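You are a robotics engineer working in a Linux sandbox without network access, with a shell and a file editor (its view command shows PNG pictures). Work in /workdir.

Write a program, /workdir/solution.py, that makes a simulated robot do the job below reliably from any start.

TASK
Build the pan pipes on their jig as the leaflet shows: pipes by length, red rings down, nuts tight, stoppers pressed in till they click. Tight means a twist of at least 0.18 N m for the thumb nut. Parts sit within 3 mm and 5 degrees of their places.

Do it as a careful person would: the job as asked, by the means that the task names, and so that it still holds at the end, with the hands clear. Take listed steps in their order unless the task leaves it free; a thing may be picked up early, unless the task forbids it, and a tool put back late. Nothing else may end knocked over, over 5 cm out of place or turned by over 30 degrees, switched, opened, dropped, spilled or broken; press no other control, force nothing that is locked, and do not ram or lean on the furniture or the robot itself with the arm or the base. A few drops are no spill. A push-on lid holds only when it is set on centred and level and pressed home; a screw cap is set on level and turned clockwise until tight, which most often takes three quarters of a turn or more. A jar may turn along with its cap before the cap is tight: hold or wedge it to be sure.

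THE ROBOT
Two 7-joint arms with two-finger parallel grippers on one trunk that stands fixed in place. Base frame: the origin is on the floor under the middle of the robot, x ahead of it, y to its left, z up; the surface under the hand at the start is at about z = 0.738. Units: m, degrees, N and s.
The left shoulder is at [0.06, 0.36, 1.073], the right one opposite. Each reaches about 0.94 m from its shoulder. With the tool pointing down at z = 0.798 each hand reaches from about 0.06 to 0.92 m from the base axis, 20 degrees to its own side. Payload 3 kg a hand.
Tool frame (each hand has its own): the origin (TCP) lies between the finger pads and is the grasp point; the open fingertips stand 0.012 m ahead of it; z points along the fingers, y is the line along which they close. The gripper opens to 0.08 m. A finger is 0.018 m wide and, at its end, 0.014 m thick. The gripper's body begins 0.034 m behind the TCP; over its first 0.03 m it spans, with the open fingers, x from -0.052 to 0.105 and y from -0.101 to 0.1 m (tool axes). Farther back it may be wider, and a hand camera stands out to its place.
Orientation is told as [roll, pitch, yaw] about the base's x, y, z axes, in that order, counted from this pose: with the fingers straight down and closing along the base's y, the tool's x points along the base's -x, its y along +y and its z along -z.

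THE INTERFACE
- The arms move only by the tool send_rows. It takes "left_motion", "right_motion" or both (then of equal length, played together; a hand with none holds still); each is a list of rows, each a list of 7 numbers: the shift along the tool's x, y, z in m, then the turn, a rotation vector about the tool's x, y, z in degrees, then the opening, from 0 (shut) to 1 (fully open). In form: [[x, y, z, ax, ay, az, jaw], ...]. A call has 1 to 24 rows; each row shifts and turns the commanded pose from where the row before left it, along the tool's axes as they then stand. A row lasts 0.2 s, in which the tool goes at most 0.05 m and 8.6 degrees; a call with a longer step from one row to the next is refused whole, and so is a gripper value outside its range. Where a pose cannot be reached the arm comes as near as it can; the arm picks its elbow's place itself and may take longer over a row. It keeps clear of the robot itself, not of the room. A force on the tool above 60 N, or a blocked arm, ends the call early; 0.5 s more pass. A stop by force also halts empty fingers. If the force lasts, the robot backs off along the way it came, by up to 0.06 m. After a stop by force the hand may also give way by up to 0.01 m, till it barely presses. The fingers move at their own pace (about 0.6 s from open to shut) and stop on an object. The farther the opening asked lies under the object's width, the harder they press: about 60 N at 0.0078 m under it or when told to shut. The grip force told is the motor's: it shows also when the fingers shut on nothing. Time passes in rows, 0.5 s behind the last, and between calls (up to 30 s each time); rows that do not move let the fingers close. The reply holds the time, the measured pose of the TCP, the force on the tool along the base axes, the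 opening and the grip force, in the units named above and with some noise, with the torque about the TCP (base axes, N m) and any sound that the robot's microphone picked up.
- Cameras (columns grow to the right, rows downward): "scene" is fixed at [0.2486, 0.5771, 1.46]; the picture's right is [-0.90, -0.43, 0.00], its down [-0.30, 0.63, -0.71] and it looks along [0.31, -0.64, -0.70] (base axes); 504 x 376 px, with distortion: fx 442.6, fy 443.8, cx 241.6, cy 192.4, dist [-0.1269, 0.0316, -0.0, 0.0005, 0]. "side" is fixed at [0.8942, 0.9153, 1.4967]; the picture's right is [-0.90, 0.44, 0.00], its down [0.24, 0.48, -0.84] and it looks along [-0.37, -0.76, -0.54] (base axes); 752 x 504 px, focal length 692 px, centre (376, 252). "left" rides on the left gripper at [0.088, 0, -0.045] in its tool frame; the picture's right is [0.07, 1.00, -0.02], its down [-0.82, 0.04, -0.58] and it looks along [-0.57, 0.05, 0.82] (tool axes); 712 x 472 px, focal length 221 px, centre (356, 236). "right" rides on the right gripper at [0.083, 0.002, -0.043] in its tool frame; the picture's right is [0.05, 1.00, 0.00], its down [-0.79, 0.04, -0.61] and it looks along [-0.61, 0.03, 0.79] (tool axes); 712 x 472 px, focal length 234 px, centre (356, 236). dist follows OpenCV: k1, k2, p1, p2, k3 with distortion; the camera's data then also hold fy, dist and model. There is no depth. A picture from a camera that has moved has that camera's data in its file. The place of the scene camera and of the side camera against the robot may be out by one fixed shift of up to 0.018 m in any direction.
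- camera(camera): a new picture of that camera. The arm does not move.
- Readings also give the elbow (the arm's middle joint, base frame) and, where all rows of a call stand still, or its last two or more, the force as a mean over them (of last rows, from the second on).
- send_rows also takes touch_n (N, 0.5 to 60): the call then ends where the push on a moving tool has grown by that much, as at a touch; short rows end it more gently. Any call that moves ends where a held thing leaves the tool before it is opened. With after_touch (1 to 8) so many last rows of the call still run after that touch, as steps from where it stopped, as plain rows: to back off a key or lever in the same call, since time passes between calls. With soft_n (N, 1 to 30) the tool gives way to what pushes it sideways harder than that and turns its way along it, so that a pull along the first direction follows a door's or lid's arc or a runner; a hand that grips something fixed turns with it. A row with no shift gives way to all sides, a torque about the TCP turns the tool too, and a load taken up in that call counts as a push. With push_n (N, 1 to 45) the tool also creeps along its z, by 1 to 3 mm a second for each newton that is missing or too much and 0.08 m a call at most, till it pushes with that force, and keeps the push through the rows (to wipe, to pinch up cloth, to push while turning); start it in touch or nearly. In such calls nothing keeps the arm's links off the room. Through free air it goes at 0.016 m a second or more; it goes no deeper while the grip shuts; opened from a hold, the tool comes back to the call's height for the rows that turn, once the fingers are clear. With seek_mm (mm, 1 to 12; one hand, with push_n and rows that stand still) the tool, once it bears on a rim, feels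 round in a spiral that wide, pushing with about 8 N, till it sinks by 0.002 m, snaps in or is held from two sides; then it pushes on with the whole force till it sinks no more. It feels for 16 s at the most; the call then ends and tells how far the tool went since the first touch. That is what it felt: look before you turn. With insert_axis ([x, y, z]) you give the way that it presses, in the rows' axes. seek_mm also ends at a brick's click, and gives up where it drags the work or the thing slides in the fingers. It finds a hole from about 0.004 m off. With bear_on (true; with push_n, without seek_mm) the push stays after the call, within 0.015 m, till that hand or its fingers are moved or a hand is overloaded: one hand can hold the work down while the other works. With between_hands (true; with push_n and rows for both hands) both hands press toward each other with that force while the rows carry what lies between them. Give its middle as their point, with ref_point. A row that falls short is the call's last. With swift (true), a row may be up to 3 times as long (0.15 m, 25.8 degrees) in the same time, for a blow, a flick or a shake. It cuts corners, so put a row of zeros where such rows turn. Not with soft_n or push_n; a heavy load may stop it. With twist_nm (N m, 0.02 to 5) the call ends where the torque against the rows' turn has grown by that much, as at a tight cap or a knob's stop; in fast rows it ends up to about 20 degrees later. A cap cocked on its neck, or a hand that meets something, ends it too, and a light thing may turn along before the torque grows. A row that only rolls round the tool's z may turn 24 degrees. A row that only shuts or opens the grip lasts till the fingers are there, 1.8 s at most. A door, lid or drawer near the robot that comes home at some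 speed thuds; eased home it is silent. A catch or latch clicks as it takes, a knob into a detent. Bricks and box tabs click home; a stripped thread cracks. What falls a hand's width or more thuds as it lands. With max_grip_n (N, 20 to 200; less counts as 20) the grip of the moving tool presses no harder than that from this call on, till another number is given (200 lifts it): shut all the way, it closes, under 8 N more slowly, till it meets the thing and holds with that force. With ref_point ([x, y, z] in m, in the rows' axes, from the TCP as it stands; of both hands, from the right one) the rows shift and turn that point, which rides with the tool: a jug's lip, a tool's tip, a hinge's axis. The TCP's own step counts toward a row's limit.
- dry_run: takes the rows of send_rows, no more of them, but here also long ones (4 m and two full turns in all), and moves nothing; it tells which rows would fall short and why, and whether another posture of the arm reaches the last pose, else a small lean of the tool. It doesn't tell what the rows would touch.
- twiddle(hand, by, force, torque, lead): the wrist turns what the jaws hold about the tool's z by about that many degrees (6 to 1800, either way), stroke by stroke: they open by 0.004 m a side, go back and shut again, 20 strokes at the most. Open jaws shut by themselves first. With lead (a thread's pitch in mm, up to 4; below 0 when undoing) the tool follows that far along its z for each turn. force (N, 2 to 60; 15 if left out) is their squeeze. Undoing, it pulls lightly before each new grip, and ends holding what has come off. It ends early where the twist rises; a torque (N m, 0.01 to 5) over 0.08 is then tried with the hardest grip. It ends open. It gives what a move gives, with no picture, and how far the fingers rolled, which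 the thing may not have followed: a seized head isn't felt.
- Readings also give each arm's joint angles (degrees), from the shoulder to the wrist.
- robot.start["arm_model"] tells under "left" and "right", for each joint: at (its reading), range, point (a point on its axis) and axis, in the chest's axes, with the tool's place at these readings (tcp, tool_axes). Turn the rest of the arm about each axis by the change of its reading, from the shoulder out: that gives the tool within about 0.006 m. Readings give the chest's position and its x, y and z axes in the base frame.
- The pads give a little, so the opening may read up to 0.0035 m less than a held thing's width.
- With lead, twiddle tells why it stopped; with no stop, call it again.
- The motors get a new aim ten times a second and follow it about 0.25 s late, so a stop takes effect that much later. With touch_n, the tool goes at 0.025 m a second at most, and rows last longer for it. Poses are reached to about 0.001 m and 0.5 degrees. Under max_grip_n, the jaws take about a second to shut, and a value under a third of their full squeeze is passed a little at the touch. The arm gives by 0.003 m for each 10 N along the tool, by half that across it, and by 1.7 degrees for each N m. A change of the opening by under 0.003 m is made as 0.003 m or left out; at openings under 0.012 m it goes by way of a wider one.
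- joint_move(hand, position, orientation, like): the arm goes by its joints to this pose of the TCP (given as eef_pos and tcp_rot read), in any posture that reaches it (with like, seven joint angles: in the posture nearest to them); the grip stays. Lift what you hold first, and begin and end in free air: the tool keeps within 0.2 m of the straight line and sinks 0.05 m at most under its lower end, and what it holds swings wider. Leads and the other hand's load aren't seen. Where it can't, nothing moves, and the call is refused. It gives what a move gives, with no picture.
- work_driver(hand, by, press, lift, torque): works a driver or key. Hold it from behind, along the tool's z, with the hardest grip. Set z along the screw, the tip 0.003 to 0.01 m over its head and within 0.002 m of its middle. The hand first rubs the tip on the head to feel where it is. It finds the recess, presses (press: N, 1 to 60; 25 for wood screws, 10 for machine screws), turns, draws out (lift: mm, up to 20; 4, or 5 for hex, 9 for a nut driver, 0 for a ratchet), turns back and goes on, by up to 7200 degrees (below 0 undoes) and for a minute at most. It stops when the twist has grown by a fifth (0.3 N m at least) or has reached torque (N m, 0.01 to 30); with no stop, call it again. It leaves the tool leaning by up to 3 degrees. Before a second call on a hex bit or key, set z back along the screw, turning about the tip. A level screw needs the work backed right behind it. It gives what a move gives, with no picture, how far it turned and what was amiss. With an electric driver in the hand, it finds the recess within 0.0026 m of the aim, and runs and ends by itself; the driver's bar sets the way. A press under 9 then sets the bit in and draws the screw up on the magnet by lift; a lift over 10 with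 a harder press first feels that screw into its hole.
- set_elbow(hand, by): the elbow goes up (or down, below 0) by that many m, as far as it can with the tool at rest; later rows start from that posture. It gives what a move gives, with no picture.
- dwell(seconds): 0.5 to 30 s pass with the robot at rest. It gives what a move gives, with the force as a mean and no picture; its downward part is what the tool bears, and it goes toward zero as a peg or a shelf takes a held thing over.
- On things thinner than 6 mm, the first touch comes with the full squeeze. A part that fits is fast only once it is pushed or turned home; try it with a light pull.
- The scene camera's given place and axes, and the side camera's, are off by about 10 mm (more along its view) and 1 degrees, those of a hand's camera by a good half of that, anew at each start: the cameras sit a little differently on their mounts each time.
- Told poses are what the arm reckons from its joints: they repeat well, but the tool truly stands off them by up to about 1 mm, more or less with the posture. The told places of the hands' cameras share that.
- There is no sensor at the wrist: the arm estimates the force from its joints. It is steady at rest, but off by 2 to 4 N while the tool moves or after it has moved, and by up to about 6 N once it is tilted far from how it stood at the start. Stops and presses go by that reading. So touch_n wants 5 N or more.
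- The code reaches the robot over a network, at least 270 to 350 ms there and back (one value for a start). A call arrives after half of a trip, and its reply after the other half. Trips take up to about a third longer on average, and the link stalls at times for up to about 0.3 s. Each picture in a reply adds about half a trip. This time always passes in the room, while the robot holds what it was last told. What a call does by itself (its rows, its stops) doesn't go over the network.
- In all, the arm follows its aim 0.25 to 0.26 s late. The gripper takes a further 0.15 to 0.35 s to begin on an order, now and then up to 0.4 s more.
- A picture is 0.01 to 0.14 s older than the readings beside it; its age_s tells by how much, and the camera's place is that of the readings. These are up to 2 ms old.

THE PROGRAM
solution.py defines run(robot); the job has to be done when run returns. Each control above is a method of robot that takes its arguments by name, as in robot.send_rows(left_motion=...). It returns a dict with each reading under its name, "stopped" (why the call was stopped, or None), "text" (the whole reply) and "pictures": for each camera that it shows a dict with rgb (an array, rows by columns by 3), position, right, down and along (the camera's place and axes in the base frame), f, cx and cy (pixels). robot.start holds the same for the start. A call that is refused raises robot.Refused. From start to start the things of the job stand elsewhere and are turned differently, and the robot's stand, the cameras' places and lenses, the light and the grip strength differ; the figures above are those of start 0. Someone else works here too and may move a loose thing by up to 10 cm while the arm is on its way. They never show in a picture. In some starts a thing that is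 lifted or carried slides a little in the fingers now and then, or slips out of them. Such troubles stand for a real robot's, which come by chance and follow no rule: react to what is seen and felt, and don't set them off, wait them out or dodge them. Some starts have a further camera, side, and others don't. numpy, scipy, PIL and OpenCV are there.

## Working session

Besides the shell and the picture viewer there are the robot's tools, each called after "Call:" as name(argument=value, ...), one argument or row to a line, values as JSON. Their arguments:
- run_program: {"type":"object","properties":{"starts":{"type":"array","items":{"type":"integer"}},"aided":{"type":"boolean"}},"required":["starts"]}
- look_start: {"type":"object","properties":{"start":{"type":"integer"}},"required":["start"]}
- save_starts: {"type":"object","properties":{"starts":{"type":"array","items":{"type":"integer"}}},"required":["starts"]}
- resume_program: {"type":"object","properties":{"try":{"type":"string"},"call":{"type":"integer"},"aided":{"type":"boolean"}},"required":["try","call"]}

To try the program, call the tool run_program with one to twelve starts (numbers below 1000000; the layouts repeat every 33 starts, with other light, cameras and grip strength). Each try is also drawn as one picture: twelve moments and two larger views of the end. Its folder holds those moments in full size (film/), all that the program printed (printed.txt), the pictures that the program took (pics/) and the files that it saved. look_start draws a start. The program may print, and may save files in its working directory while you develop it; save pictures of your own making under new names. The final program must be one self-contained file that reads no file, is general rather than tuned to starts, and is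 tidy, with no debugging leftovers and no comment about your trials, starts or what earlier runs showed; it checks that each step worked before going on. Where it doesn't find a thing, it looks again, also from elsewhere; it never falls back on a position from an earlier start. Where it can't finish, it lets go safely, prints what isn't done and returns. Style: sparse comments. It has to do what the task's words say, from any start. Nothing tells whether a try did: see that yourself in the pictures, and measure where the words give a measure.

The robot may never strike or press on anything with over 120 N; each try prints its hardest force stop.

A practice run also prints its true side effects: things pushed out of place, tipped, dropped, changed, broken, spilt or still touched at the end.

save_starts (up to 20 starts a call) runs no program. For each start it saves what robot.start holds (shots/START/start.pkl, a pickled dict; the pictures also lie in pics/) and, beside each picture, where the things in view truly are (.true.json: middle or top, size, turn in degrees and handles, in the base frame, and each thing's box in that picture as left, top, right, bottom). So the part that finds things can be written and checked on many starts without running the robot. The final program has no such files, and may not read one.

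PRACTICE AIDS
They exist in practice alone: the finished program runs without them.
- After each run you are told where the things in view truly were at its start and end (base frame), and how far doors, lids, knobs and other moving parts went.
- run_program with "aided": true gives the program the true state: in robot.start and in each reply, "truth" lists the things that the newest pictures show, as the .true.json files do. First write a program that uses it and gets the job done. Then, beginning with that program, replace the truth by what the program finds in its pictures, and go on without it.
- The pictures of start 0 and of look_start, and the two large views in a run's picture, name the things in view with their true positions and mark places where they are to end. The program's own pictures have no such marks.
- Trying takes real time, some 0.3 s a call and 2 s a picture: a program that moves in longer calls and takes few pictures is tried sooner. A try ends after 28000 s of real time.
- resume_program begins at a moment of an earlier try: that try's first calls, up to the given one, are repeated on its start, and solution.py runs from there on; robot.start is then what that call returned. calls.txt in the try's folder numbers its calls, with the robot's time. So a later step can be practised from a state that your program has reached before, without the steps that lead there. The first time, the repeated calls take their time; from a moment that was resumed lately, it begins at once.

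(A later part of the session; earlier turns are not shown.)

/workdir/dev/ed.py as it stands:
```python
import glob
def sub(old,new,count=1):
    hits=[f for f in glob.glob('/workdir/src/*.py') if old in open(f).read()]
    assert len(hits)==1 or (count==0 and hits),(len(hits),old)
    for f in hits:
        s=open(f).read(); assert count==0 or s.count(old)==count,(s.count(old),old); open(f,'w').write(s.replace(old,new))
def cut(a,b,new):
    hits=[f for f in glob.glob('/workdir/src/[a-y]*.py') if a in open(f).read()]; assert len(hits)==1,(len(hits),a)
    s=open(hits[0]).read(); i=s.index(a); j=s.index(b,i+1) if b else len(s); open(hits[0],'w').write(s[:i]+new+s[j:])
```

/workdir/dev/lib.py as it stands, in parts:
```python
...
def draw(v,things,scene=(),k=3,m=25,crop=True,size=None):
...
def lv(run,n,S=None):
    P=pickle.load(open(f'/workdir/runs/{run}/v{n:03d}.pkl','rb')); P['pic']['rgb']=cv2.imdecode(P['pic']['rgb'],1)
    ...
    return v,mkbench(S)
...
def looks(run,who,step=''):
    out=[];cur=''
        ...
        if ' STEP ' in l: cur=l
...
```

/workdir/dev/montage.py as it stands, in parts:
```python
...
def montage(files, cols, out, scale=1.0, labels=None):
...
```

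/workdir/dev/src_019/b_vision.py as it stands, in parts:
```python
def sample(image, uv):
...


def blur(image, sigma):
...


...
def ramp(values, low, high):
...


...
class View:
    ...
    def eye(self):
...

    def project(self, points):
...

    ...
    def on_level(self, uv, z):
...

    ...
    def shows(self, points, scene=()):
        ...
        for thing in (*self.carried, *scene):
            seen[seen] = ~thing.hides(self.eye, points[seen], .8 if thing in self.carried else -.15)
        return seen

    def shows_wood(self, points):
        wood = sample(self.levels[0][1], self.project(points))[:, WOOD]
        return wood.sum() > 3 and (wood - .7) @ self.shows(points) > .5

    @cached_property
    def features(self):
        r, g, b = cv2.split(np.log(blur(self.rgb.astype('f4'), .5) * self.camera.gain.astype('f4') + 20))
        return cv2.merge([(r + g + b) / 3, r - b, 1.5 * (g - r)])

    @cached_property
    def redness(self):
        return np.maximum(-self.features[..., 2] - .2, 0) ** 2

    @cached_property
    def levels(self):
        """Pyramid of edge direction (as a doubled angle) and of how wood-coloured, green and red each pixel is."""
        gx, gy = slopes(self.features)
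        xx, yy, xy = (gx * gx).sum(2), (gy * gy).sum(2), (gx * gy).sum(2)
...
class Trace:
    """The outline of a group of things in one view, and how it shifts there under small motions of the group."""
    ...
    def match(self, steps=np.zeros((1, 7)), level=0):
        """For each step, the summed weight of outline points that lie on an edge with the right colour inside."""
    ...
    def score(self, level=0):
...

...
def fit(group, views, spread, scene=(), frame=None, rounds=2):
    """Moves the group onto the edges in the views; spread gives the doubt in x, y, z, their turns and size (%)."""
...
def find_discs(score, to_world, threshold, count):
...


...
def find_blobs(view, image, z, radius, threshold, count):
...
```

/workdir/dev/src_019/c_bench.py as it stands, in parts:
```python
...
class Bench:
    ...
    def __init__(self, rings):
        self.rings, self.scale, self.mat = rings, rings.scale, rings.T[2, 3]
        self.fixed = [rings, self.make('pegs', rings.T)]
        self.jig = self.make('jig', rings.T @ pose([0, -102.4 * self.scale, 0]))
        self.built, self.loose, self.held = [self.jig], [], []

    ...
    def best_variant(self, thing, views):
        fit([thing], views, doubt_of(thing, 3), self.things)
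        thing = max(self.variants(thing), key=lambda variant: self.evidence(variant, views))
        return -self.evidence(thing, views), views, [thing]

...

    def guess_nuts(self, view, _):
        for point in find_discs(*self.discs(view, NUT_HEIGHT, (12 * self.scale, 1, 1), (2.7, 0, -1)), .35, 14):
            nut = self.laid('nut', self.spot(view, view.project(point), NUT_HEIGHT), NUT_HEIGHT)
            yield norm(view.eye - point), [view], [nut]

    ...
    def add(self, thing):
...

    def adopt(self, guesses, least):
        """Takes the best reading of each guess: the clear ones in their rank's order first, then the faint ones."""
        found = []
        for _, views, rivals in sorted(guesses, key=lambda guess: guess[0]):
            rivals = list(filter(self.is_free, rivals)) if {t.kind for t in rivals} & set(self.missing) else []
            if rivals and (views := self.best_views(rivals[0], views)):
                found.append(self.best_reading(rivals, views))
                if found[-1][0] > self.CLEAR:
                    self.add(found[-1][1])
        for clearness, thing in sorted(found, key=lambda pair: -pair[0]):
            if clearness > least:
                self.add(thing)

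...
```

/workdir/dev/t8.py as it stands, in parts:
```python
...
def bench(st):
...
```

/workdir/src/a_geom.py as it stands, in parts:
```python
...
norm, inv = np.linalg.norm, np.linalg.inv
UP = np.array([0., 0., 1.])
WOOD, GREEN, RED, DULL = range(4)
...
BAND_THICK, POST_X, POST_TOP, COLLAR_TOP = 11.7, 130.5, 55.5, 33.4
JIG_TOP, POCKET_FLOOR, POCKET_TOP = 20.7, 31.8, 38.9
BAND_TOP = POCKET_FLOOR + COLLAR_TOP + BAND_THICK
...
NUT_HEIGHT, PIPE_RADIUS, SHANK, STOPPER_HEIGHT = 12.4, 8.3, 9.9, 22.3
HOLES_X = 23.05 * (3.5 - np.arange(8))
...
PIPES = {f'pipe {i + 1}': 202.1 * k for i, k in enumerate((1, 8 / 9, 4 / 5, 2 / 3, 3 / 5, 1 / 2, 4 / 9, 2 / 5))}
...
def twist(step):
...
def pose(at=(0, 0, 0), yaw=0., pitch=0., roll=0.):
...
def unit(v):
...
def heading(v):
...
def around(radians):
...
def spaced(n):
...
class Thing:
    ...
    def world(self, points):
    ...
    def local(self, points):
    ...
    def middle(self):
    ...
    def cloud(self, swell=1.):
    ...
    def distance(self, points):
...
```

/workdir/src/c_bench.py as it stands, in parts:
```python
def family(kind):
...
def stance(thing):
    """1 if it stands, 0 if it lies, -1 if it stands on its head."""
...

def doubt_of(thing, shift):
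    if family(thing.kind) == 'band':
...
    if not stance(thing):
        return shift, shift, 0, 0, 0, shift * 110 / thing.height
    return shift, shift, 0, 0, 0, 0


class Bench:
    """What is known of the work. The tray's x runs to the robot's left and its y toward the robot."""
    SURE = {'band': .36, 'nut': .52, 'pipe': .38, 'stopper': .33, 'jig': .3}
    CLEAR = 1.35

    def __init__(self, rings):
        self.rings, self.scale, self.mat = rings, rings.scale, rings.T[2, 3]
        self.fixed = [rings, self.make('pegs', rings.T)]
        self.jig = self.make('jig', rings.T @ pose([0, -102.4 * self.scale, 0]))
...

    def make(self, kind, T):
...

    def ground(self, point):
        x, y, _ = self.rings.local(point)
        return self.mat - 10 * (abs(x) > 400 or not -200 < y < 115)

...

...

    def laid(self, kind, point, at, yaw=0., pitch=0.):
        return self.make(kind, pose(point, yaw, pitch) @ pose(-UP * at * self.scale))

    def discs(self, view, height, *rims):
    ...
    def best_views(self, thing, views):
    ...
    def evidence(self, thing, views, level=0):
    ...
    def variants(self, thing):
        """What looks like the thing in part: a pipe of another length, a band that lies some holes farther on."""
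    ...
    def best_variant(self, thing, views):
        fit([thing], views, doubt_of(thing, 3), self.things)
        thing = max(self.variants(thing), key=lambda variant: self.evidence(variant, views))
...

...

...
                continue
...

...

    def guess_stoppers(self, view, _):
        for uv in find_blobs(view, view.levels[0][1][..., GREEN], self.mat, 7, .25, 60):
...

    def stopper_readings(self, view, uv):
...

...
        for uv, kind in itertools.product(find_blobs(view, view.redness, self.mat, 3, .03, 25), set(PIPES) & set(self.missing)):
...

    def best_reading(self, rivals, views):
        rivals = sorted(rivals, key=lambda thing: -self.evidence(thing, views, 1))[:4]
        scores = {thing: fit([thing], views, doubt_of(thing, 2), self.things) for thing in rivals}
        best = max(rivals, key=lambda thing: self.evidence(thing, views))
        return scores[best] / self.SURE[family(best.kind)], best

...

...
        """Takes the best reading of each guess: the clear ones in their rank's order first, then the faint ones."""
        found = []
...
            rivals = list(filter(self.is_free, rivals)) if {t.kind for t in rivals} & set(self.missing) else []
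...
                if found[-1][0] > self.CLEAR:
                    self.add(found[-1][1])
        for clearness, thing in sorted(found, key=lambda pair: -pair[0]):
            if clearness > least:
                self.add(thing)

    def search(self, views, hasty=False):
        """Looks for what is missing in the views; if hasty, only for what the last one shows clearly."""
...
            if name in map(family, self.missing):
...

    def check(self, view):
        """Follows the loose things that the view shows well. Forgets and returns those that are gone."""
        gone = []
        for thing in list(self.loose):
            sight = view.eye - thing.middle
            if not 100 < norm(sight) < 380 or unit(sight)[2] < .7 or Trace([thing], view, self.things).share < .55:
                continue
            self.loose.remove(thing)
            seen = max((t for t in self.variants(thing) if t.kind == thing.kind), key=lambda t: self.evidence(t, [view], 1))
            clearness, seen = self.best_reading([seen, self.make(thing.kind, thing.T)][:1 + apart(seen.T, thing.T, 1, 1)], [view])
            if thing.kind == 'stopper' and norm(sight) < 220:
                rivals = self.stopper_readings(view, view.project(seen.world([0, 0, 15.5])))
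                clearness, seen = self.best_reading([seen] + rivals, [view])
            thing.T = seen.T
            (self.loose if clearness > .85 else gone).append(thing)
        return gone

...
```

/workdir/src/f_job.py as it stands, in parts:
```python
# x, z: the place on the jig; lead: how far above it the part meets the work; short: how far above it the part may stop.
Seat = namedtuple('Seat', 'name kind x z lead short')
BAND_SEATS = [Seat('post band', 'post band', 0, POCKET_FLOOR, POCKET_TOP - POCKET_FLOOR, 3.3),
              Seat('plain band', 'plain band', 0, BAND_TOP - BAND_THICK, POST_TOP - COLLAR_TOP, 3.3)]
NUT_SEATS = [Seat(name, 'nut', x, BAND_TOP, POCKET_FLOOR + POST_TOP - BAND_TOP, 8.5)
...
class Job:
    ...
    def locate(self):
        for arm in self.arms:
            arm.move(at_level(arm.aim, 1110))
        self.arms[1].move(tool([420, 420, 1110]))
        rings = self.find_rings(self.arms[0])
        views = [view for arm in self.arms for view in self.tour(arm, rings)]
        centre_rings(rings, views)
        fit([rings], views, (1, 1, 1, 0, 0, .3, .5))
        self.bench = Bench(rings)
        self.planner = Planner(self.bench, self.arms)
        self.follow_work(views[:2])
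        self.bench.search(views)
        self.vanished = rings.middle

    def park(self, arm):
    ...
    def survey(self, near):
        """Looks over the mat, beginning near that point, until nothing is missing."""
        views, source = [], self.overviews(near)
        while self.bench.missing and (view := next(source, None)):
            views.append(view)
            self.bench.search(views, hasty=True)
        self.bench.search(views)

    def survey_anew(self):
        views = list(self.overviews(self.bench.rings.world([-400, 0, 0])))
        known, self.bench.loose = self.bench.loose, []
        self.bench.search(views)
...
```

View /workdir/dev/m.png

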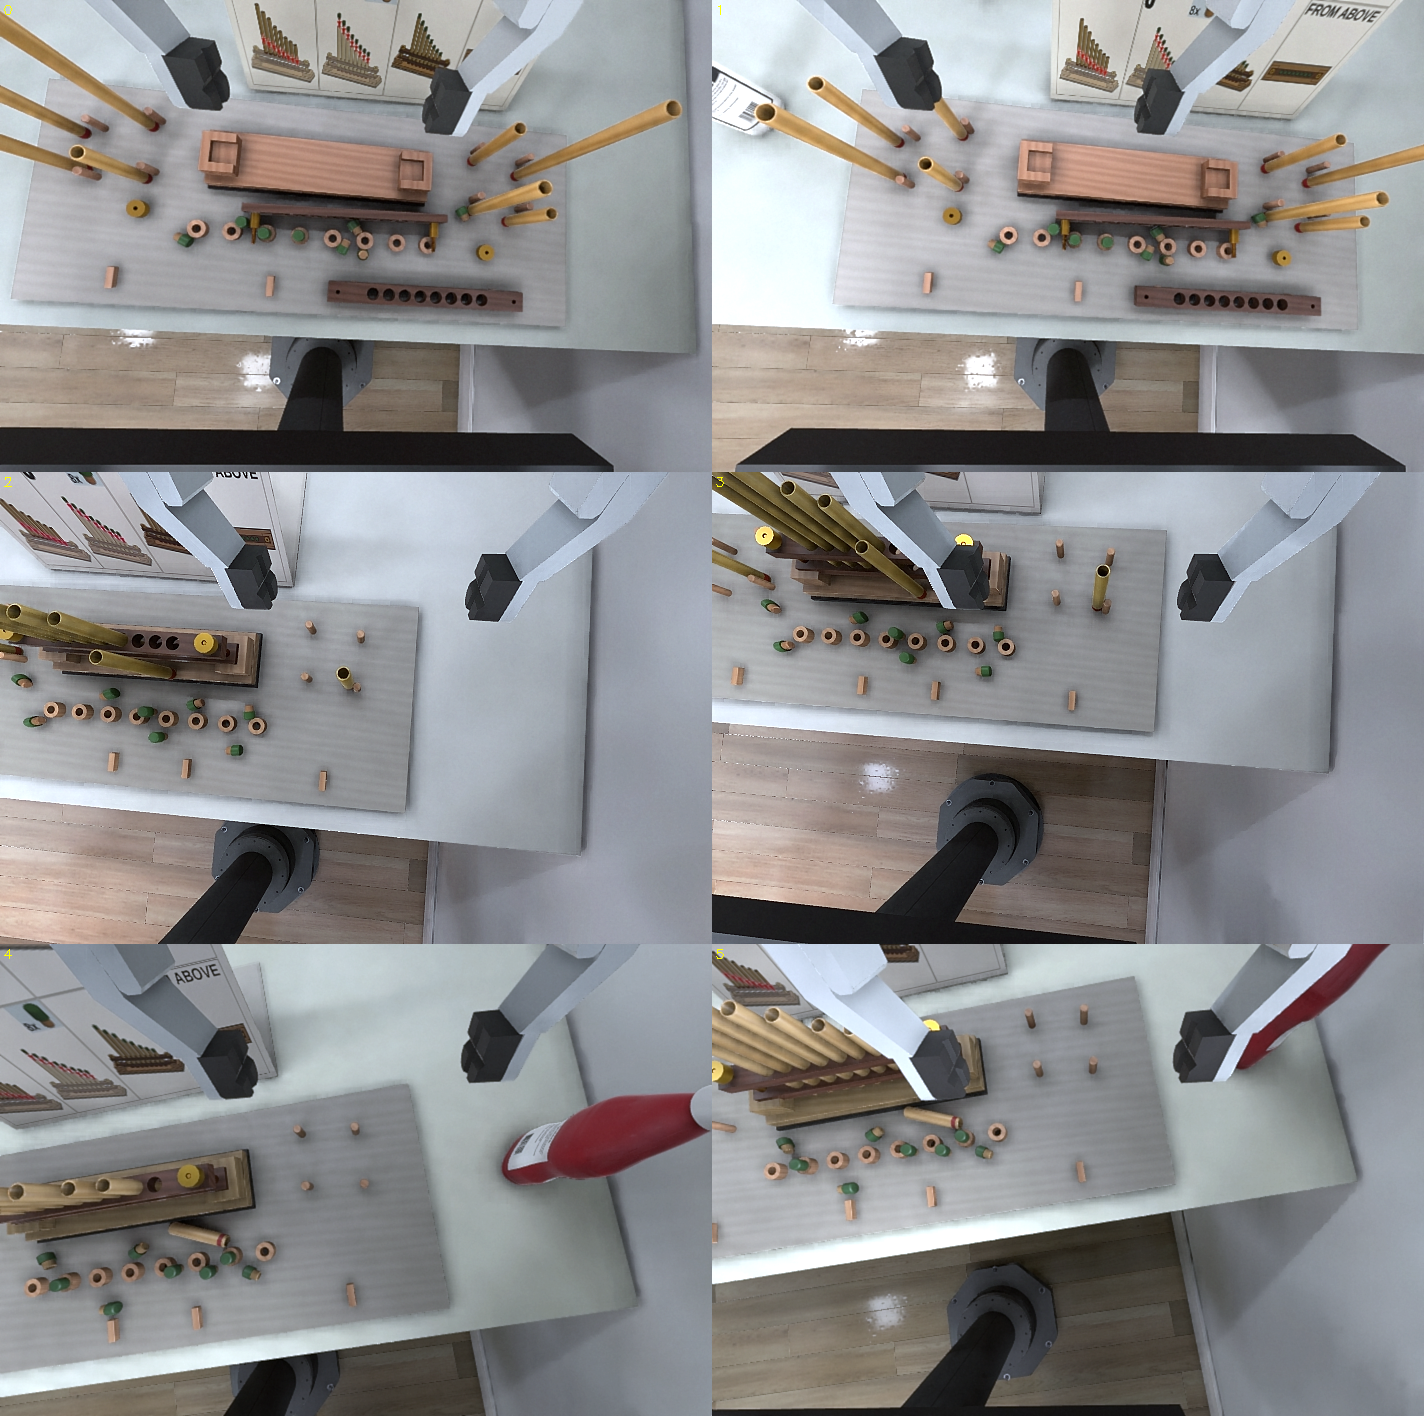

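```bash
cd /workdir/dev
cp -r ../src /workdir/dev/src_019
cat > e40.py <<'E'
from ed import *
cut("def doubt_of(thing, shift):","class Bench:",'''def doubt_of(thing, shift):
    if family(thing.kind) == 'band':
        return shift, shift, 2, 0 if thing.T[2, 2] > .998 else 3 * shift, 1, shift / 3
    if not stance(thing):
        return shift, shift, 0, 0, 0, shift * 110 / thing.height
    return shift, shift, 0, 0, 0, 0


''')
cut("    def ground(self, point):","    def laid(",'''    def ground(self, point):
        x, y, _ = self.rings.local(point)
        return self.mat - 10 * (abs(x) > 400 or not -200 < y < 115)

    def bears(self, foot):
        under, over = np.min([thing.distance(foot + np.outer((0, 4), UP)) for thing in [self.rings, *self.built[:3]]], 0)
        return over > 1 and under < 1.5 or abs(foot[2] - self.ground(foot)) < 1 and self.jig.distance(foot[None])[0] > 7

    def spots(self, view, uv, height):
        """Where a point may be that is seen at uv and lies that high over the table, the mat or a part of the work."""
        points = [view.on_level(uv, self.mat + (level + height) * self.scale) for level in LEVELS]
        return [point for point in points if self.bears(point - UP * height * self.scale)]

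''')
sub("NUT_HEIGHT, PIPE_RADIUS,","BAND_TOP = POCKET_FLOOR + COLLAR_TOP + BAND_THICK\nLEVELS = 0, -10, 10.2, JIG_TOP, POCKET_TOP, POCKET_FLOOR + BAND_THICK, BAND_TOP\nNUT_HEIGHT, PIPE_RADIUS,")
sub("Seat = namedtuple('Seat', 'name kind x z lead short')\nBAND_TOP = POCKET_FLOOR + COLLAR_TOP + BAND_THICK\n","Seat = namedtuple('Seat', 'name kind x z lead short')\n")
cut("    def guess_nuts(self, view, _):","    def best_reading(",'''    def guess_fallen_bands(self, view, views):
        """Tries a lost band in all tilts round about where it was last known, in the view that is nearest to that place."""
        for lost in self.lost.values():
            frame = pose([*lost.middle[:2], self.mat + 14], heading(lost.T[:3, 0]))
            near = sorted(views, key=lambda other: norm(other.eye - frame[:3, 3]))[:4]
            if family(lost.kind) != 'band' or lost.kind not in self.missing or len(near) < 4 or view is not near[0]:
                continue
            steps, trials = np.array([(x, y, 0, 0, 0, 0, 0) for x in range(-56, 57, 8) for y in range(-90, 91, 3)]), []
            for yaw, roll in itertools.product(np.arange(-30, 31, 2.5), range(-105, 106, 35)):
                T = frame @ pose(yaw=yaw, roll=roll) @ pose(-UP * BAND_THICK / 2)
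                trace = Trace([self.make(lost.kind, T)], view, (), frame)
                scores = trace.match(steps, 1) / (trace.weight.sum() + 10)
                trials += [(scores[i], frame @ twist(steps[i]) @ inv(frame) @ T) for i in np.argsort(-scores)[:1]]
            for _, T in sorted(trials, key=lambda trial: -trial[0])[:16]:
                raised = [self.make(lost.kind, pose(unit(view.eye - T[:3, 3]) * rise) @ T) for rise in range(-15, 90, 5)]
                band = max(raised, key=lambda band: self.evidence(band, near, 1))
                fit([band], near, (5, 3, 6, 15, 5, 1.5), self.things, rounds=3)
                yield self.best_variant(band, near)

    def guess_nuts(self, view, views):
        for level in (0, POCKET_FLOOR, BAND_TOP)[:len(views)]:
            for point in find_discs(*self.discs(view, level + NUT_HEIGHT, (12 * self.scale, 1, 1), (2.7, 0, -1)), .35, 14):
                spots = self.spots(view, view.project(point), NUT_HEIGHT)
                yield norm(view.eye - point), [self.laid('nut', spot, NUT_HEIGHT) for spot in spots if abs(spot - point)[2] < 18]

    def guess_stoppers(self, view, _):
        for uv in find_blobs(view, view.levels[0][1][..., GREEN], self.mat, 7, .25, 60):
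            yield norm(view.eye - view.on_level(uv, self.mat)), self.stopper_readings(view, uv)

    def stopper_readings(self, view, uv):
        stances = (8, 93, range(0, 360, 30)), (15.7, 0, [0]), (6.6, 180, [0])
        return [self.laid('stopper', spot, 15.5, yaw, pitch)
                for height, pitch, yaws in stances for spot in self.spots(view, uv, height) for yaw in yaws]

    def guess_fallen_pipes(self, view, views):
        """Red rings, placed by the other views, from which cane runs on in any direction."""
        ways = [(yaw, pitch) for pitch in range(6, 127, 6) for yaw in np.arange(0, 360, 3 / np.sin(np.radians(pitch)))]
        for uv, kind in itertools.product(find_blobs(view, view.redness, self.mat, 3, .03, 25), set(PIPES) & set(self.missing)):
            points = np.array([view.on_level(uv, self.mat + z) for z in range(-4, 96, 2)])
            red = np.array([sample(blur(other.redness, 1.5), other.project(points)) for other in views])
            i = np.sqrt(np.abs(red)).sum(0).argmax()
            if (red[:, i] > .015).sum() < 2 or min(thing.distance(points[[i]])[0] for thing in self.things) < 4:
                continue
            axis = np.linspace(15, PIPES[kind] - 5, 8)[:, None] * UP
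            pipes = [self.laid(kind, points[i], 5.3, *way) for way in ways]
            pipes = [pipe for pipe in pipes if view.shows_wood(pipe.world(axis)) and self.is_free(pipe)]
            pipes = sorted(pipes, key=lambda pipe: -self.evidence(pipe, [view], 1))[:30]
            if pipes and len(best := self.best_views(pipes[0], views)) > 1:
                pipe = max(pipes, key=lambda pipe: self.evidence(pipe, best, 1))
                fit([pipe], best, (4, 3, 3, 2, 4, 0), self.things, pipe.T @ pose(UP * pipe.height / 2), 3)
                pipe.T = pose(pipe.T[:3, 3], heading(pipe.T[:3, 2]), np.degrees(np.arccos(pipe.T[2, 2])))
                ring, *cane = sample(view.redness, np.vstack([uv, view.project(pipe.world(axis))]))
                if ring > 3 * np.median(cane):
                    yield -self.evidence(pipe, best), [pipe]

    def guess_standing_pipes(self, view, views):
        """Mouths under which this view and another one show cane."""
        for kind, level in itertools.product(set(PIPES) & set(self.missing), (0, POCKET_FLOOR, BAND_TOP)[:len(self.built)]):
            for point in find_discs(*self.discs(view, level + PIPES[kind], (6.1 * self.scale, 0, -1)), .65, 30):
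                for spot in self.spots(view, view.project(point), PIPES[kind]):
                    pipe = self.laid(kind, spot, PIPES[kind])
                    axis = pipe.world(np.linspace(12, PIPES[kind] - 4, 8)[:, None] * UP)
                    if (abs(spot - point)[2] < 18 and view.shows_wood(axis) and sum(other.shows_wood(axis) for other in views) > 1
                            and self.is_free(pipe) and self.evidence(pipe, [view]) > 3
                            and len(best := self.best_views(pipe, views)) > 1 and self.evidence(pipe, best) > 8):
                        yield self.best_variant(pipe, best)

    def is_free(self, thing):
        (x, y, _), centres = self.rings.local(thing.middle), thing.world(thing.solids[:, :3])
        for other in self.built + self.loose + [self.rings] * (thing.kind == 'nut'):
            margin = {('pipe', 'pipe'): 6.5, ('pipe', 'band'): -np.inf}.get((family(thing.kind), family(other.kind)), 2)
            if (norm(other.middle - thing.middle) < other.radius + thing.radius
                    and min(*other.distance(centres), *thing.distance(other.middle[None])) < margin):
                return False
        return abs(x) < 500 and -245 < y < 175 and thing.cloud()[:, 2].min() > self.ground(thing.middle) - 10

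''')
sub("return -self.evidence(thing, views), views, [thing]","return -self.evidence(thing, views), [thing]")
cut("    def adopt(self, guesses, least):","    def check(self, view):",'''    def adopt(self, guesses, views, least):
        """Takes the best reading of each guess: the clear ones in their rank's order first, then the faint ones."""
        found = []
        for _, rivals in sorted(guesses, key=lambda guess: guess[0]):
            rivals = list(filter(self.is_free, rivals)) if {t.kind for t in rivals} & set(self.missing) else []
            if rivals and (best := self.best_views(rivals[0], views)):
                found.append(self.best_reading(rivals, best))
                if found[-1][0] > self.CLEAR:
                    self.add(found[-1][1])
        for clearness, thing in sorted(found, key=lambda pair: -pair[0]):
            if clearness > least:
                self.add(thing)

    def search(self, views, hasty=False):
        """Looks for what is missing in the views; if hasty, only for what the last one shows clearly."""
        for name, guess in (('pipe', self.guess_standing_pipes), ('band', self.guess_fallen_bands), ('band', self.guess_bands),
                            ('stopper', self.guess_stoppers), ('nut', self.guess_nuts), ('pipe', self.guess_fallen_pipes)):
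            if name in map(family, self.missing):
                guesses = (place for view in views[-hasty:] for place in guess(view, views))
                self.adopt(guesses, views, self.CLEAR if hasty else 1)

''')
sub("self.built, self.loose, self.held = [self.jig], [], []","self.built, self.loose, self.held, self.lost = [self.jig], [], [], {}")
E
python3 e40.py
cat > t41.py <<'E'
# search on recorded surveys: RUN [which survey]
from lib import *
cv2.setNumThreads(1)
def surveys(run):
    L=looks(run,'look_at'); G=[]
    for n in L:
        if G and n==G[-1][-1]+1 and len(G[-1])<10: G[-1].append(n)
        else: G.append([n])
    return G
def lost_before(run,n):
    for l in open(f'/workdir/runs/{run}/log.txt'):
        if ' . ' in l: last=l
        if 'slipped' in l: hit=last
        if f'look v{n:03d}' in l: break
    a=re.findall(r'\[([^\]]*)\]',hit); p=[float(x) for x in a[0].split()]; y=float(a[1].split(',')[0])
    return pose(p,y)
br=Bench.best_reading
def dbg(s,r,v):
    c,t=br(s,r,v)
    if c>.8 and VERB: print('   ',t.kind,'%.2f'%c,'ev %.0f'%s.evidence(t,v),s.rings.local(t.middle).round(),Rotation.from_matrix((inv(s.rings.T)@t.T)[:3,:3]).as_euler('ZYX',degrees=True).round())
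    return c,t
Bench.best_reading=dbg; VERB=1
import warnings; warnings.simplefilter('ignore')
if __name__=='__main__':
  ims=[]
  for a in sys.argv[1:]:
    run,k=a.split(':'); G=surveys(run)[int(k)]; V=[lv(run,n)[0] for n in G]; b=lv(run,G[0])[1]; print(run,G,b.missing)
    for k in b.missing: b.lost[k]=b.make(k,lost_before(run,G[0]))
    old=list(b.loose); t=time.time(); b.search(V); new=[x for x in b.loose if x not in old]; print('  %.0fs'%(time.time()-t),b.missing)
    for x in new: ims+=[draw(v,[x],b.things,size=330) for v in b.best_views(x,V)]
  if ims: montage(ims,3,'m.png')
E
OMP_NUM_THREADS=1 python3 t41.py 019_start7:0 019_start6:-1 019_start11:-1 2>&1 | tail -40
```

```text
019_start7 [20, 21, 22, 23, 24, 25, 26, 27, 28, 29] ['post band']
    post band 1.08 ev 114 [-43. -26.  14.] [  1.   0. -89.]
  25s []
019_start6 [102, 103, 104, 105, 106, 107, 108, 109, 110, 111] []
  0s []
019_start11 [96, 97] []
  0s []
```

```bash
cd /workdir/dev; cp m.png m1.png; grep -E "search \[\(|slipped" ../runs/019_start6/log.txt | tail -5 | cut -c1-150;  grep -E "search \[\(|slipped" ../runs/019_start11/log.txt | tail -4 | cut -c1-150; OMP_NUM_THREADS=1 python3 -c "
from t41 import *
print(surveys('019_start6'),surveys('019_start11'),surveys('014_start10'))"
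```

```text
 813.2 #417 TROUBLE Trouble('the pipe 4 slipped out of the fingers') 
 834.7 #429   search [('pipe 4', 1, [-261.0, -148.0, 67.0])] missing []
1005.9 #520 TROUBLE Trouble('the pipe 6 slipped out of the fingers') 
1165.4 #604   search [('pipe 7', 1, [-303.0, -75.0, 45.0]), ('pipe 8', 1, [251.0, -89.0, 40.0]), ('stopper', 1, [-16.0, 29.0, 11.0]), ('stopper', 0, [
1268.0 #647   search [('pipe 7', 1, [-303.0, -75.0, 45.0]), ('pipe 8', 1, [251.0, -89.0, 40.0]), ('stopper', 0, [194.0, 20.0, 8.0]), ('stopper', 1, [-
1015.0 #527 TROUBLE Trouble('the pipe 8 slipped out of the fingers') 
1039.3 #539   search [('pipe 8', 0, [-79.0, -36.0, 9.0])] missing []
1112.7 #578   search [('stopper', 0, [8.0, -29.0, 8.0]), ('stopper', 1, [-90.0, 15.0, 11.0]), ('stopper', 0, [58.0, 44.0, 8.0]), ('stopper', 1, [-121.
1229.6 #621   search [('stopper', 1, [-42.0, 6.0, 11.0]), ('stopper', 0, [58.0, 44.0, 8.0]), ('stopper', 0, [8.0, -29.0, 8.0]), ('stopper', 1, [-90.0,
[[19], [63, 64], [82, 83, 84, 85, 86, 87, 88, 89, 90, 91], [92, 93, 94, 95, 96, 97, 98, 99, 100, 101], [102, 103, 104, 105, 106, 107, 108, 109, 110, 111]] [[76, 77, 78, 79, 80, 81, 82, 83, 84, 85], [86, 87, 88, 89, 90, 91, 92, 93, 94, 95], [96, 97]] [[27], [111, 112, 113, 114, 115, 116, 117, 118, 119, 120], [121, 122, 123, 124, 125, 126, 127, 128, 129, 130], [131, 132, 133, 134, 135, 136, 137, 138, 139, 140], [141, 142, 143]]
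```

View /workdir/dev/m1.png

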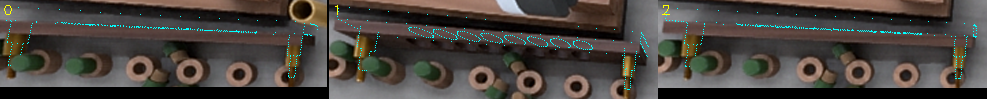

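```bash
cd /workdir/dev; ./lg 019_start6 512 560 | cut -c1-150 | head -14; cat > t42.py <<'E'
from t41 import *
run='019_start7'; G=surveys(run)[0]; V=[lv(run,n)[0] for n in G]; b=lv(run,G[0])[1]
k='post band'; b.lost[k]=b.make(k,lost_before(run,G[0])); print(b.rings.local(b.lost[k].middle), b.rings.local(np.array([503,-50,762.])))
def show(t,v): print('%.2f'%np.mean([Trace([t],x,b.things).score() for x in v]),'ev %.0f'%b.evidence(t,v),b.rings.local(t.middle).round(),Rotation.from_matrix((inv(b.rings.T)@t.T)[:3,:3]).as_euler('ZYX',degrees=True).round(),b.is_free(t))
for v in V:
    for r,(t,) in b.guess_fallen_bands(v,V): show(t,V[:4])
print([b.rings.local(v.eye).round() for v in V[:4]])
E
OMP_NUM_THREADS=1 python3 t42.py
```

```text
 994.5 #513 descend left 0.7 off [ 1.05 -0.65]
 998.4 #515 picked True [ 0.15 1.7 -1.1 0. 0. 0. ] gap 16.8 of 16.3
1003.4 #517 SWING -43 [-38. 43. 65. 105. -28. 51. -55.]
1003.4 #518 look v081 right follow_load
1003.4 #518 load moved [-0.13 0.63 -0.41 0.38 -0.13 -0.12] tip [-0.31 0.04 -0.35] score [0.48 0.48] 
1003.4 #518 work moved True [0.36 0.22 0.59 0. 0. 0.13] 0.59 
1005.9 #520 TROUBLE Trouble('the pipe 6 slipped out of the fingers') 
1018.8 #526 fold [-43. -37. 58. 131. 32. 73. -1.] [-17. -50. -1. 157. -0. 74. -18.]
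1024.6 #529 look v082 right look_at
1024.6 #529 search [] missing ['pipe 6']
1028.8 #532 look v083 right look_at
1028.8 #532 search [] missing ['pipe 6']
1033.1 #535 look v084 right look_at
1033.1 #535 search [] missing ['pipe 6']
[-22.75 -75.77 118.74] [-43.92 -14.57  14.53]
0.39 ev 27 [ -18. -132.   28.] [ 1. -3. 77.] True
0.57 ev 80 [-11. -59.   0.] [ 0. -2. 88.] False
0.42 ev 28 [  17. -135.   22.] [-0.  1. 73.] False
0.55 ev 220 [  10. -146.   28.] [  -0.    1. -108.] True
0.43 ev 148 [-43. -26.  15.] [  1.   0. -91.] True
0.52 ev 61 [  1. -58.  10.] [-0.  3. 87.] False
0.56 ev 78 [ -1. -59.   1.] [ 0. -1. 87.] False
0.50 ev 130 [-20. -48.   8.] [  1.   3. -91.] False
0.56 ev 38 [ -12. -121.    3.] [  0.  -0. -45.] False
0.60 ev 196 [-43. -15.  14.] [  1.  -0. -91.] False
0.51 ev 36 [-50. -36.  -3.] [ 1. -1. 90.] False
0.36 ev 34 [ -40. -150.    4.] [  2.  -5. -99.] False
0.41 ev 27 [  26. -137.   13.] [-3. 12. 74.] False
0.31 ev 45 [-29. -47.  11.] [10. -3. 81.] False
0.28 ev 5 [ -10. -120.   16.] [  0.  -2. -13.] False
0.60 ev 196 [-43. -15.  14.] [  1.  -0. -91.] False
[array([-83., -38., 347.]), array([ 55., -34., 347.]), array([-113.,  122.,  347.]), array([-223.,  -37.,  347.])]
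```

```bash
cd /workdir/dev; cat > e41.py <<'E'
from ed import *
cut("    def guess_fallen_bands(self, view, views):","    def guess_nuts(",'''    def guess_fallen_bands(self, view, views):
        """Tries a band in all tilts on each long brown strip, and lets the other views tell its height."""
        grid = self.rings.world(list(itertools.product(range(-350, 351, 10), range(-230, 150, 3), [14])))
        for kind in set(self.missing) & {'post band', 'plain band'} if len(views) > 2 else ():
            trials = []
            for yaw in np.arange(0, 180, 2):
                axis = around(np.radians(yaw)) * spaced(15)[:, None] * 145 * self.scale
                cover = sample(view.brownness, view.project(grid[:, None] + axis)).mean(1)
                places = [i for i in np.argsort(-cover)[:400] if cover[i] > max(.5, cover.max() - .4)]
                for roll in range(-105, 106, 35) if places else ():
                    T = pose(grid[places[0]], yaw, roll=roll) @ pose(-UP * BAND_THICK / 2)
                    trace, shifts = Trace([self.make(kind, T)], view, ()), grid[places] - grid[places[0]]
                    scores = trace.match(shifts @ np.eye(3, 7), 1) * cover[places] / (trace.weight.sum() + 10)
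                    trials.append((scores.max(), pose(shifts[scores.argmax()]) @ T))
            for _, T in sorted(trials, key=lambda trial: -trial[0])[:8]:
                bands = [self.make(kind, pose(unit(view.eye - T[:3, 3]) * rise) @ T) for rise in range(-15, 90, 5)]
                near = sorted(views, key=lambda other: norm(other.eye - T[:3, 3]))[:4]
                band = max(bands, key=lambda band: self.evidence(band, near, 1))
                fit([band], near, (5, 3, 6, 15, 5, 1.5), self.things, rounds=3)
                if np.mean([sample(other.brownness, other.project(band.cloud())) for other in near]) > .3:
                    yield self.best_variant(band, near)

''')
sub('''    @cached_property
    def levels(self):''','''    @cached_property
    def brownness(self):
        return ramp(self.features[..., 0], 5.05, 4.9) * ramp(self.features[..., 2], -.08, -.16)

    @cached_property
    def levels(self):''')
sub("self.built, self.loose, self.held, self.lost = [self.jig], [], [], {}","self.built, self.loose, self.held = [self.jig], [], []")
sub('''('band', self.guess_fallen_bands), ('band', self.guess_bands),''','''('band', self.guess_bands), ('band', self.guess_fallen_bands),''')
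sub("self.CLEAR if hasty else 1)","self.CLEAR if hasty or guess == self.guess_bands else 1)")
cut("    def is_free(self, thing):","    def best_reading(",'''    def is_free(self, thing):
        """Whether the thing has room; it may have knocked small loose things away, and a pipe may stand in the bands."""
        (x, y, _), centres = self.rings.local(thing.middle), thing.world(thing.solids[:, :3])
        others = [other for other in self.loose if other.radius > 30 or thing.radius < 30]
        for other in self.built + others + [self.rings] * (thing.kind == 'nut'):
            margin = {('pipe', 'pipe'): 6.5, ('pipe', 'band'): -np.inf}.get((family(thing.kind), family(other.kind)), 2)
            if (norm(other.middle - thing.middle) < other.radius + thing.radius
                    and min(*other.distance(centres), *thing.distance(other.middle[None])) < margin):
                return False
        return abs(x) < 500 and -245 < y < 175 and thing.cloud()[:, 2].min() > self.ground(thing.middle) - 10

''')
E
python3 e41.py; sed -i '/b.lost\[k\]/d' t41.py
OMP_NUM_THREADS=1 python3 t41.py 019_start7:0 019_start6:2 019_start11:0 2>&1 | tail -40 | awk '!s[$1 $2 $6 $7 $8]++'; grep -n "slipped" -A14 ../runs/019_start11/log.txt | grep look
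```

```text
    post band 1.34 ev 175 [-43. -15.  14.] [  1.  -0. -90.]
    post band 1.12 ev 36 [-43. -18.   9.] [   1.    0. -103.]
    post band 1.10 ev 39 [-43. -19.   8.] [   1.    0. -106.]
    post band 1.25 ev 5 [-43. -13.  14.] [  1.  -0. -93.]
    post band 1.42 ev 117 [-43. -19.  15.] [   1.    0. -116.]
  183s []
019_start6 [82, 83, 84, 85, 86, 87, 88, 89, 90, 91] ['pipe 6']
    pipe 6 1.30 ev 54 [-35. -69.  71.] [-90.   0.   0.]
  4s []
019_start11 [76, 77, 78, 79, 80, 81, 82, 83, 84, 85] ['pipe 8']
    pipe 8 1.72 ev 74 [-79. -37.   8.] [-22.  89.   0.]
  87s []
659-1034.2 #536   look v076 right look_at
662-1039.3 #539   look v077 right look_at
```

```bash
cd /workdir/dev; cat > e42.py <<'E'
from ed import *
cut("    def guess_fallen_bands(self, view, views):","    def guess_nuts(","")
cut("    def guess_fallen_pipes(self, view, views):","    def guess_standing_pipes(","")
cut("    def search(self, views, hasty=False):","    def check(self, view):",'''    def search(self, views, hasty=False):
        """Looks for what is missing in the views; if hasty, only for what the last one shows clearly."""
        for name, guess in (('pipe', self.guess_pipes), ('band', self.guess_bands), ('stopper', self.guess_stoppers),
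                            ('nut', self.guess_nuts)):
            if name in map(family, self.missing):
                self.adopt((place for view in views[-hasty:] for place in guess(view, views)), views, self.CLEAR if hasty else 1)

    def strips(self, kind, view):
        """Scored poses of a band, in all tilts, on the long brown strips that the view shows."""
        grid = self.rings.world(list(itertools.product(range(-350, 351, 10), range(-230, 150, 3), [14])))
        grid = grid[sample(blur(view.brownness, 3), view.project(grid)) > .15]
        for yaw in range(0, 180, 2) if len(grid) else ():
            axis = around(np.radians(yaw)) * spaced(15)[:, None] * 145 * self.scale
            cover = sample(view.brownness, view.project(grid[:, None] + axis)).mean(1)
            places = np.flatnonzero(cover > .5)
            for roll in range(-105, 106, 30) if len(places) else ():
                T = pose(grid[places[0]], yaw, roll=roll) @ pose(-UP * BAND_THICK / 2)
                trace, shifts = Trace([self.make(kind, T)], view, ()), grid[places] - grid[places[0]]
                scores = trace.match(shifts @ np.eye(3, 7), 1) * cover[places] / (trace.weight.sum() + 10)
                yield scores.max(), pose(shifts[scores.argmax()]) @ T

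    def fallen_bands(self, kind, views):
        for view in views[:4]:
            for _, T in sorted(self.strips(kind, view), key=lambda strip: -strip[0])[:6]:
                bands = [self.make(kind, pose(unit(view.eye - T[:3, 3]) * rise) @ T) for rise in range(-15, 90, 5)]
                near = sorted(views, key=lambda other: norm(other.eye - T[:3, 3]))[:4]
                band = max(bands, key=lambda band: self.evidence(band, near, 1))
                fit([band], near, (5, 3, 6, 12, 5, 1.5), self.things, pose(band.world(6 * UP), heading(T[:3, 0])), 3)
                if np.mean([sample(other.brownness, other.project(band.cloud())) for other in near]) > .3:
                    yield max((t for t in self.variants(band) if t.kind == kind), key=lambda t: self.evidence(t, near))

    def red_spots(self, views):
        """Points in free space that look red in two views or more, each with a view that shows it."""
        found, images = [], [blur(view.redness, 1.5) for view in views]
        for view in views:
            for uv in find_blobs(view, view.redness, self.mat, 3, .03, 25):
                points = np.array([view.on_level(uv, self.mat + z) for z in range(-4, 96, 2)])
                red = np.abs([sample(image, other.project(points)) for other, image in zip(views, images)])
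                i = np.sqrt(red).sum(0).argmax()
                if ((red[:, i] > .015).sum() > 1 and all(thing.distance(points[[i]])[0] > 4 for thing in self.things)
                        and all(norm(point - points[i]) > 6 for point, _ in found)):
                    found.append((points[i], view))
        return found

    def fallen_pipes(self, kind, views):
        ways = [(yaw, pitch) for pitch in range(6, 127, 6) for yaw in np.arange(0, 360, 3 / np.sin(np.radians(pitch)))]
        axis = np.linspace(15, PIPES[kind] - 5, 8)[:, None] * UP
        for point, view in self.red_spots(views):
            pipes = [self.laid(kind, point, 5.3, *way) for way in ways]
            pipes = [pipe for pipe in pipes if view.shows_wood(pipe.world(axis)) and self.is_free(pipe)]
            pipes = sorted(pipes, key=lambda pipe: -self.evidence(pipe, [view], 1))[:30]
            if pipes and len(best := self.best_views(pipes[0], views)) > 1:
                pipe = max(pipes, key=lambda pipe: self.evidence(pipe, best, 1))
                fit([pipe], best, (4, 3, 3, 2, 4, 0), self.things, pipe.T @ pose(UP * pipe.height / 2), 3)
                pipe.T = pose(pipe.T[:3, 3], heading(pipe.T[:3, 2]), np.degrees(np.arccos(pipe.T[2, 2])))
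                ring, *cane = sample(blur(view.redness, 1.5), view.project([point, *pipe.world(axis)]))
                if ring > 3 * np.median(cane):
                    yield pipe

    def search_fallen(self, views):
        """Looks for missing bands and pipes in any pose."""
        for kind in self.missing:
            if guess := {'band': self.fallen_bands, 'pipe': self.fallen_pipes}.get(family(kind)):
                things = sorted(filter(self.is_free, guess(kind, views)), key=lambda thing: -self.evidence(thing, views))
                self.adopt([(0, things[:1])], views, 1.1)

''')
sub("def guess_standing_pipes(","def guess_pipes(")
sub('''            self.bench.search(views, hasty=True)
        self.bench.search(views)
''','''            self.bench.search(views, hasty=True)
            if len(views) == 4:
                self.bench.search_fallen(views)
        self.bench.search_fallen(views)
        self.bench.search(views)
''')
sub('''        self.bench.search(views)
        for thing in known:''','''        self.bench.search(views)
        self.bench.search_fallen(views)
        for thing in known:''')
E
python3 e42.py; sed -i 's/b.search(V); new/b.search_fallen(V[:4]); b.search(V); new/' t41.py
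OMP_NUM_THREADS=1 python3 t41.py 019_start7:0 019_start6:2 019_start11:0 2>&1 | tail -40 | awk '!s[$1 $2 $6 $7 $8]++'
```

```text
019_start7 [20, 21, 22, 23, 24, 25, 26, 27, 28, 29] ['post band']
    post band 1.60 ev 153 [-43. -15.  14.] [  1.   0. -91.]
  52s []
019_start6 [82, 83, 84, 85, 86, 87, 88, 89, 90, 91] ['pipe 6']
    pipe 6 0.84 ev 12 [ 27. -75.  78.] [173.  60. 180.]
    pipe 6 1.30 ev 54 [-35. -69.  71.] [-90.   0.   0.]
  38s []
019_start11 [76, 77, 78, 79, 80, 81, 82, 83, 84, 85] ['pipe 8']
    pipe 8 1.74 ev 67 [-80. -36.  10.] [ 158.   89. -180.]
  22s []
```

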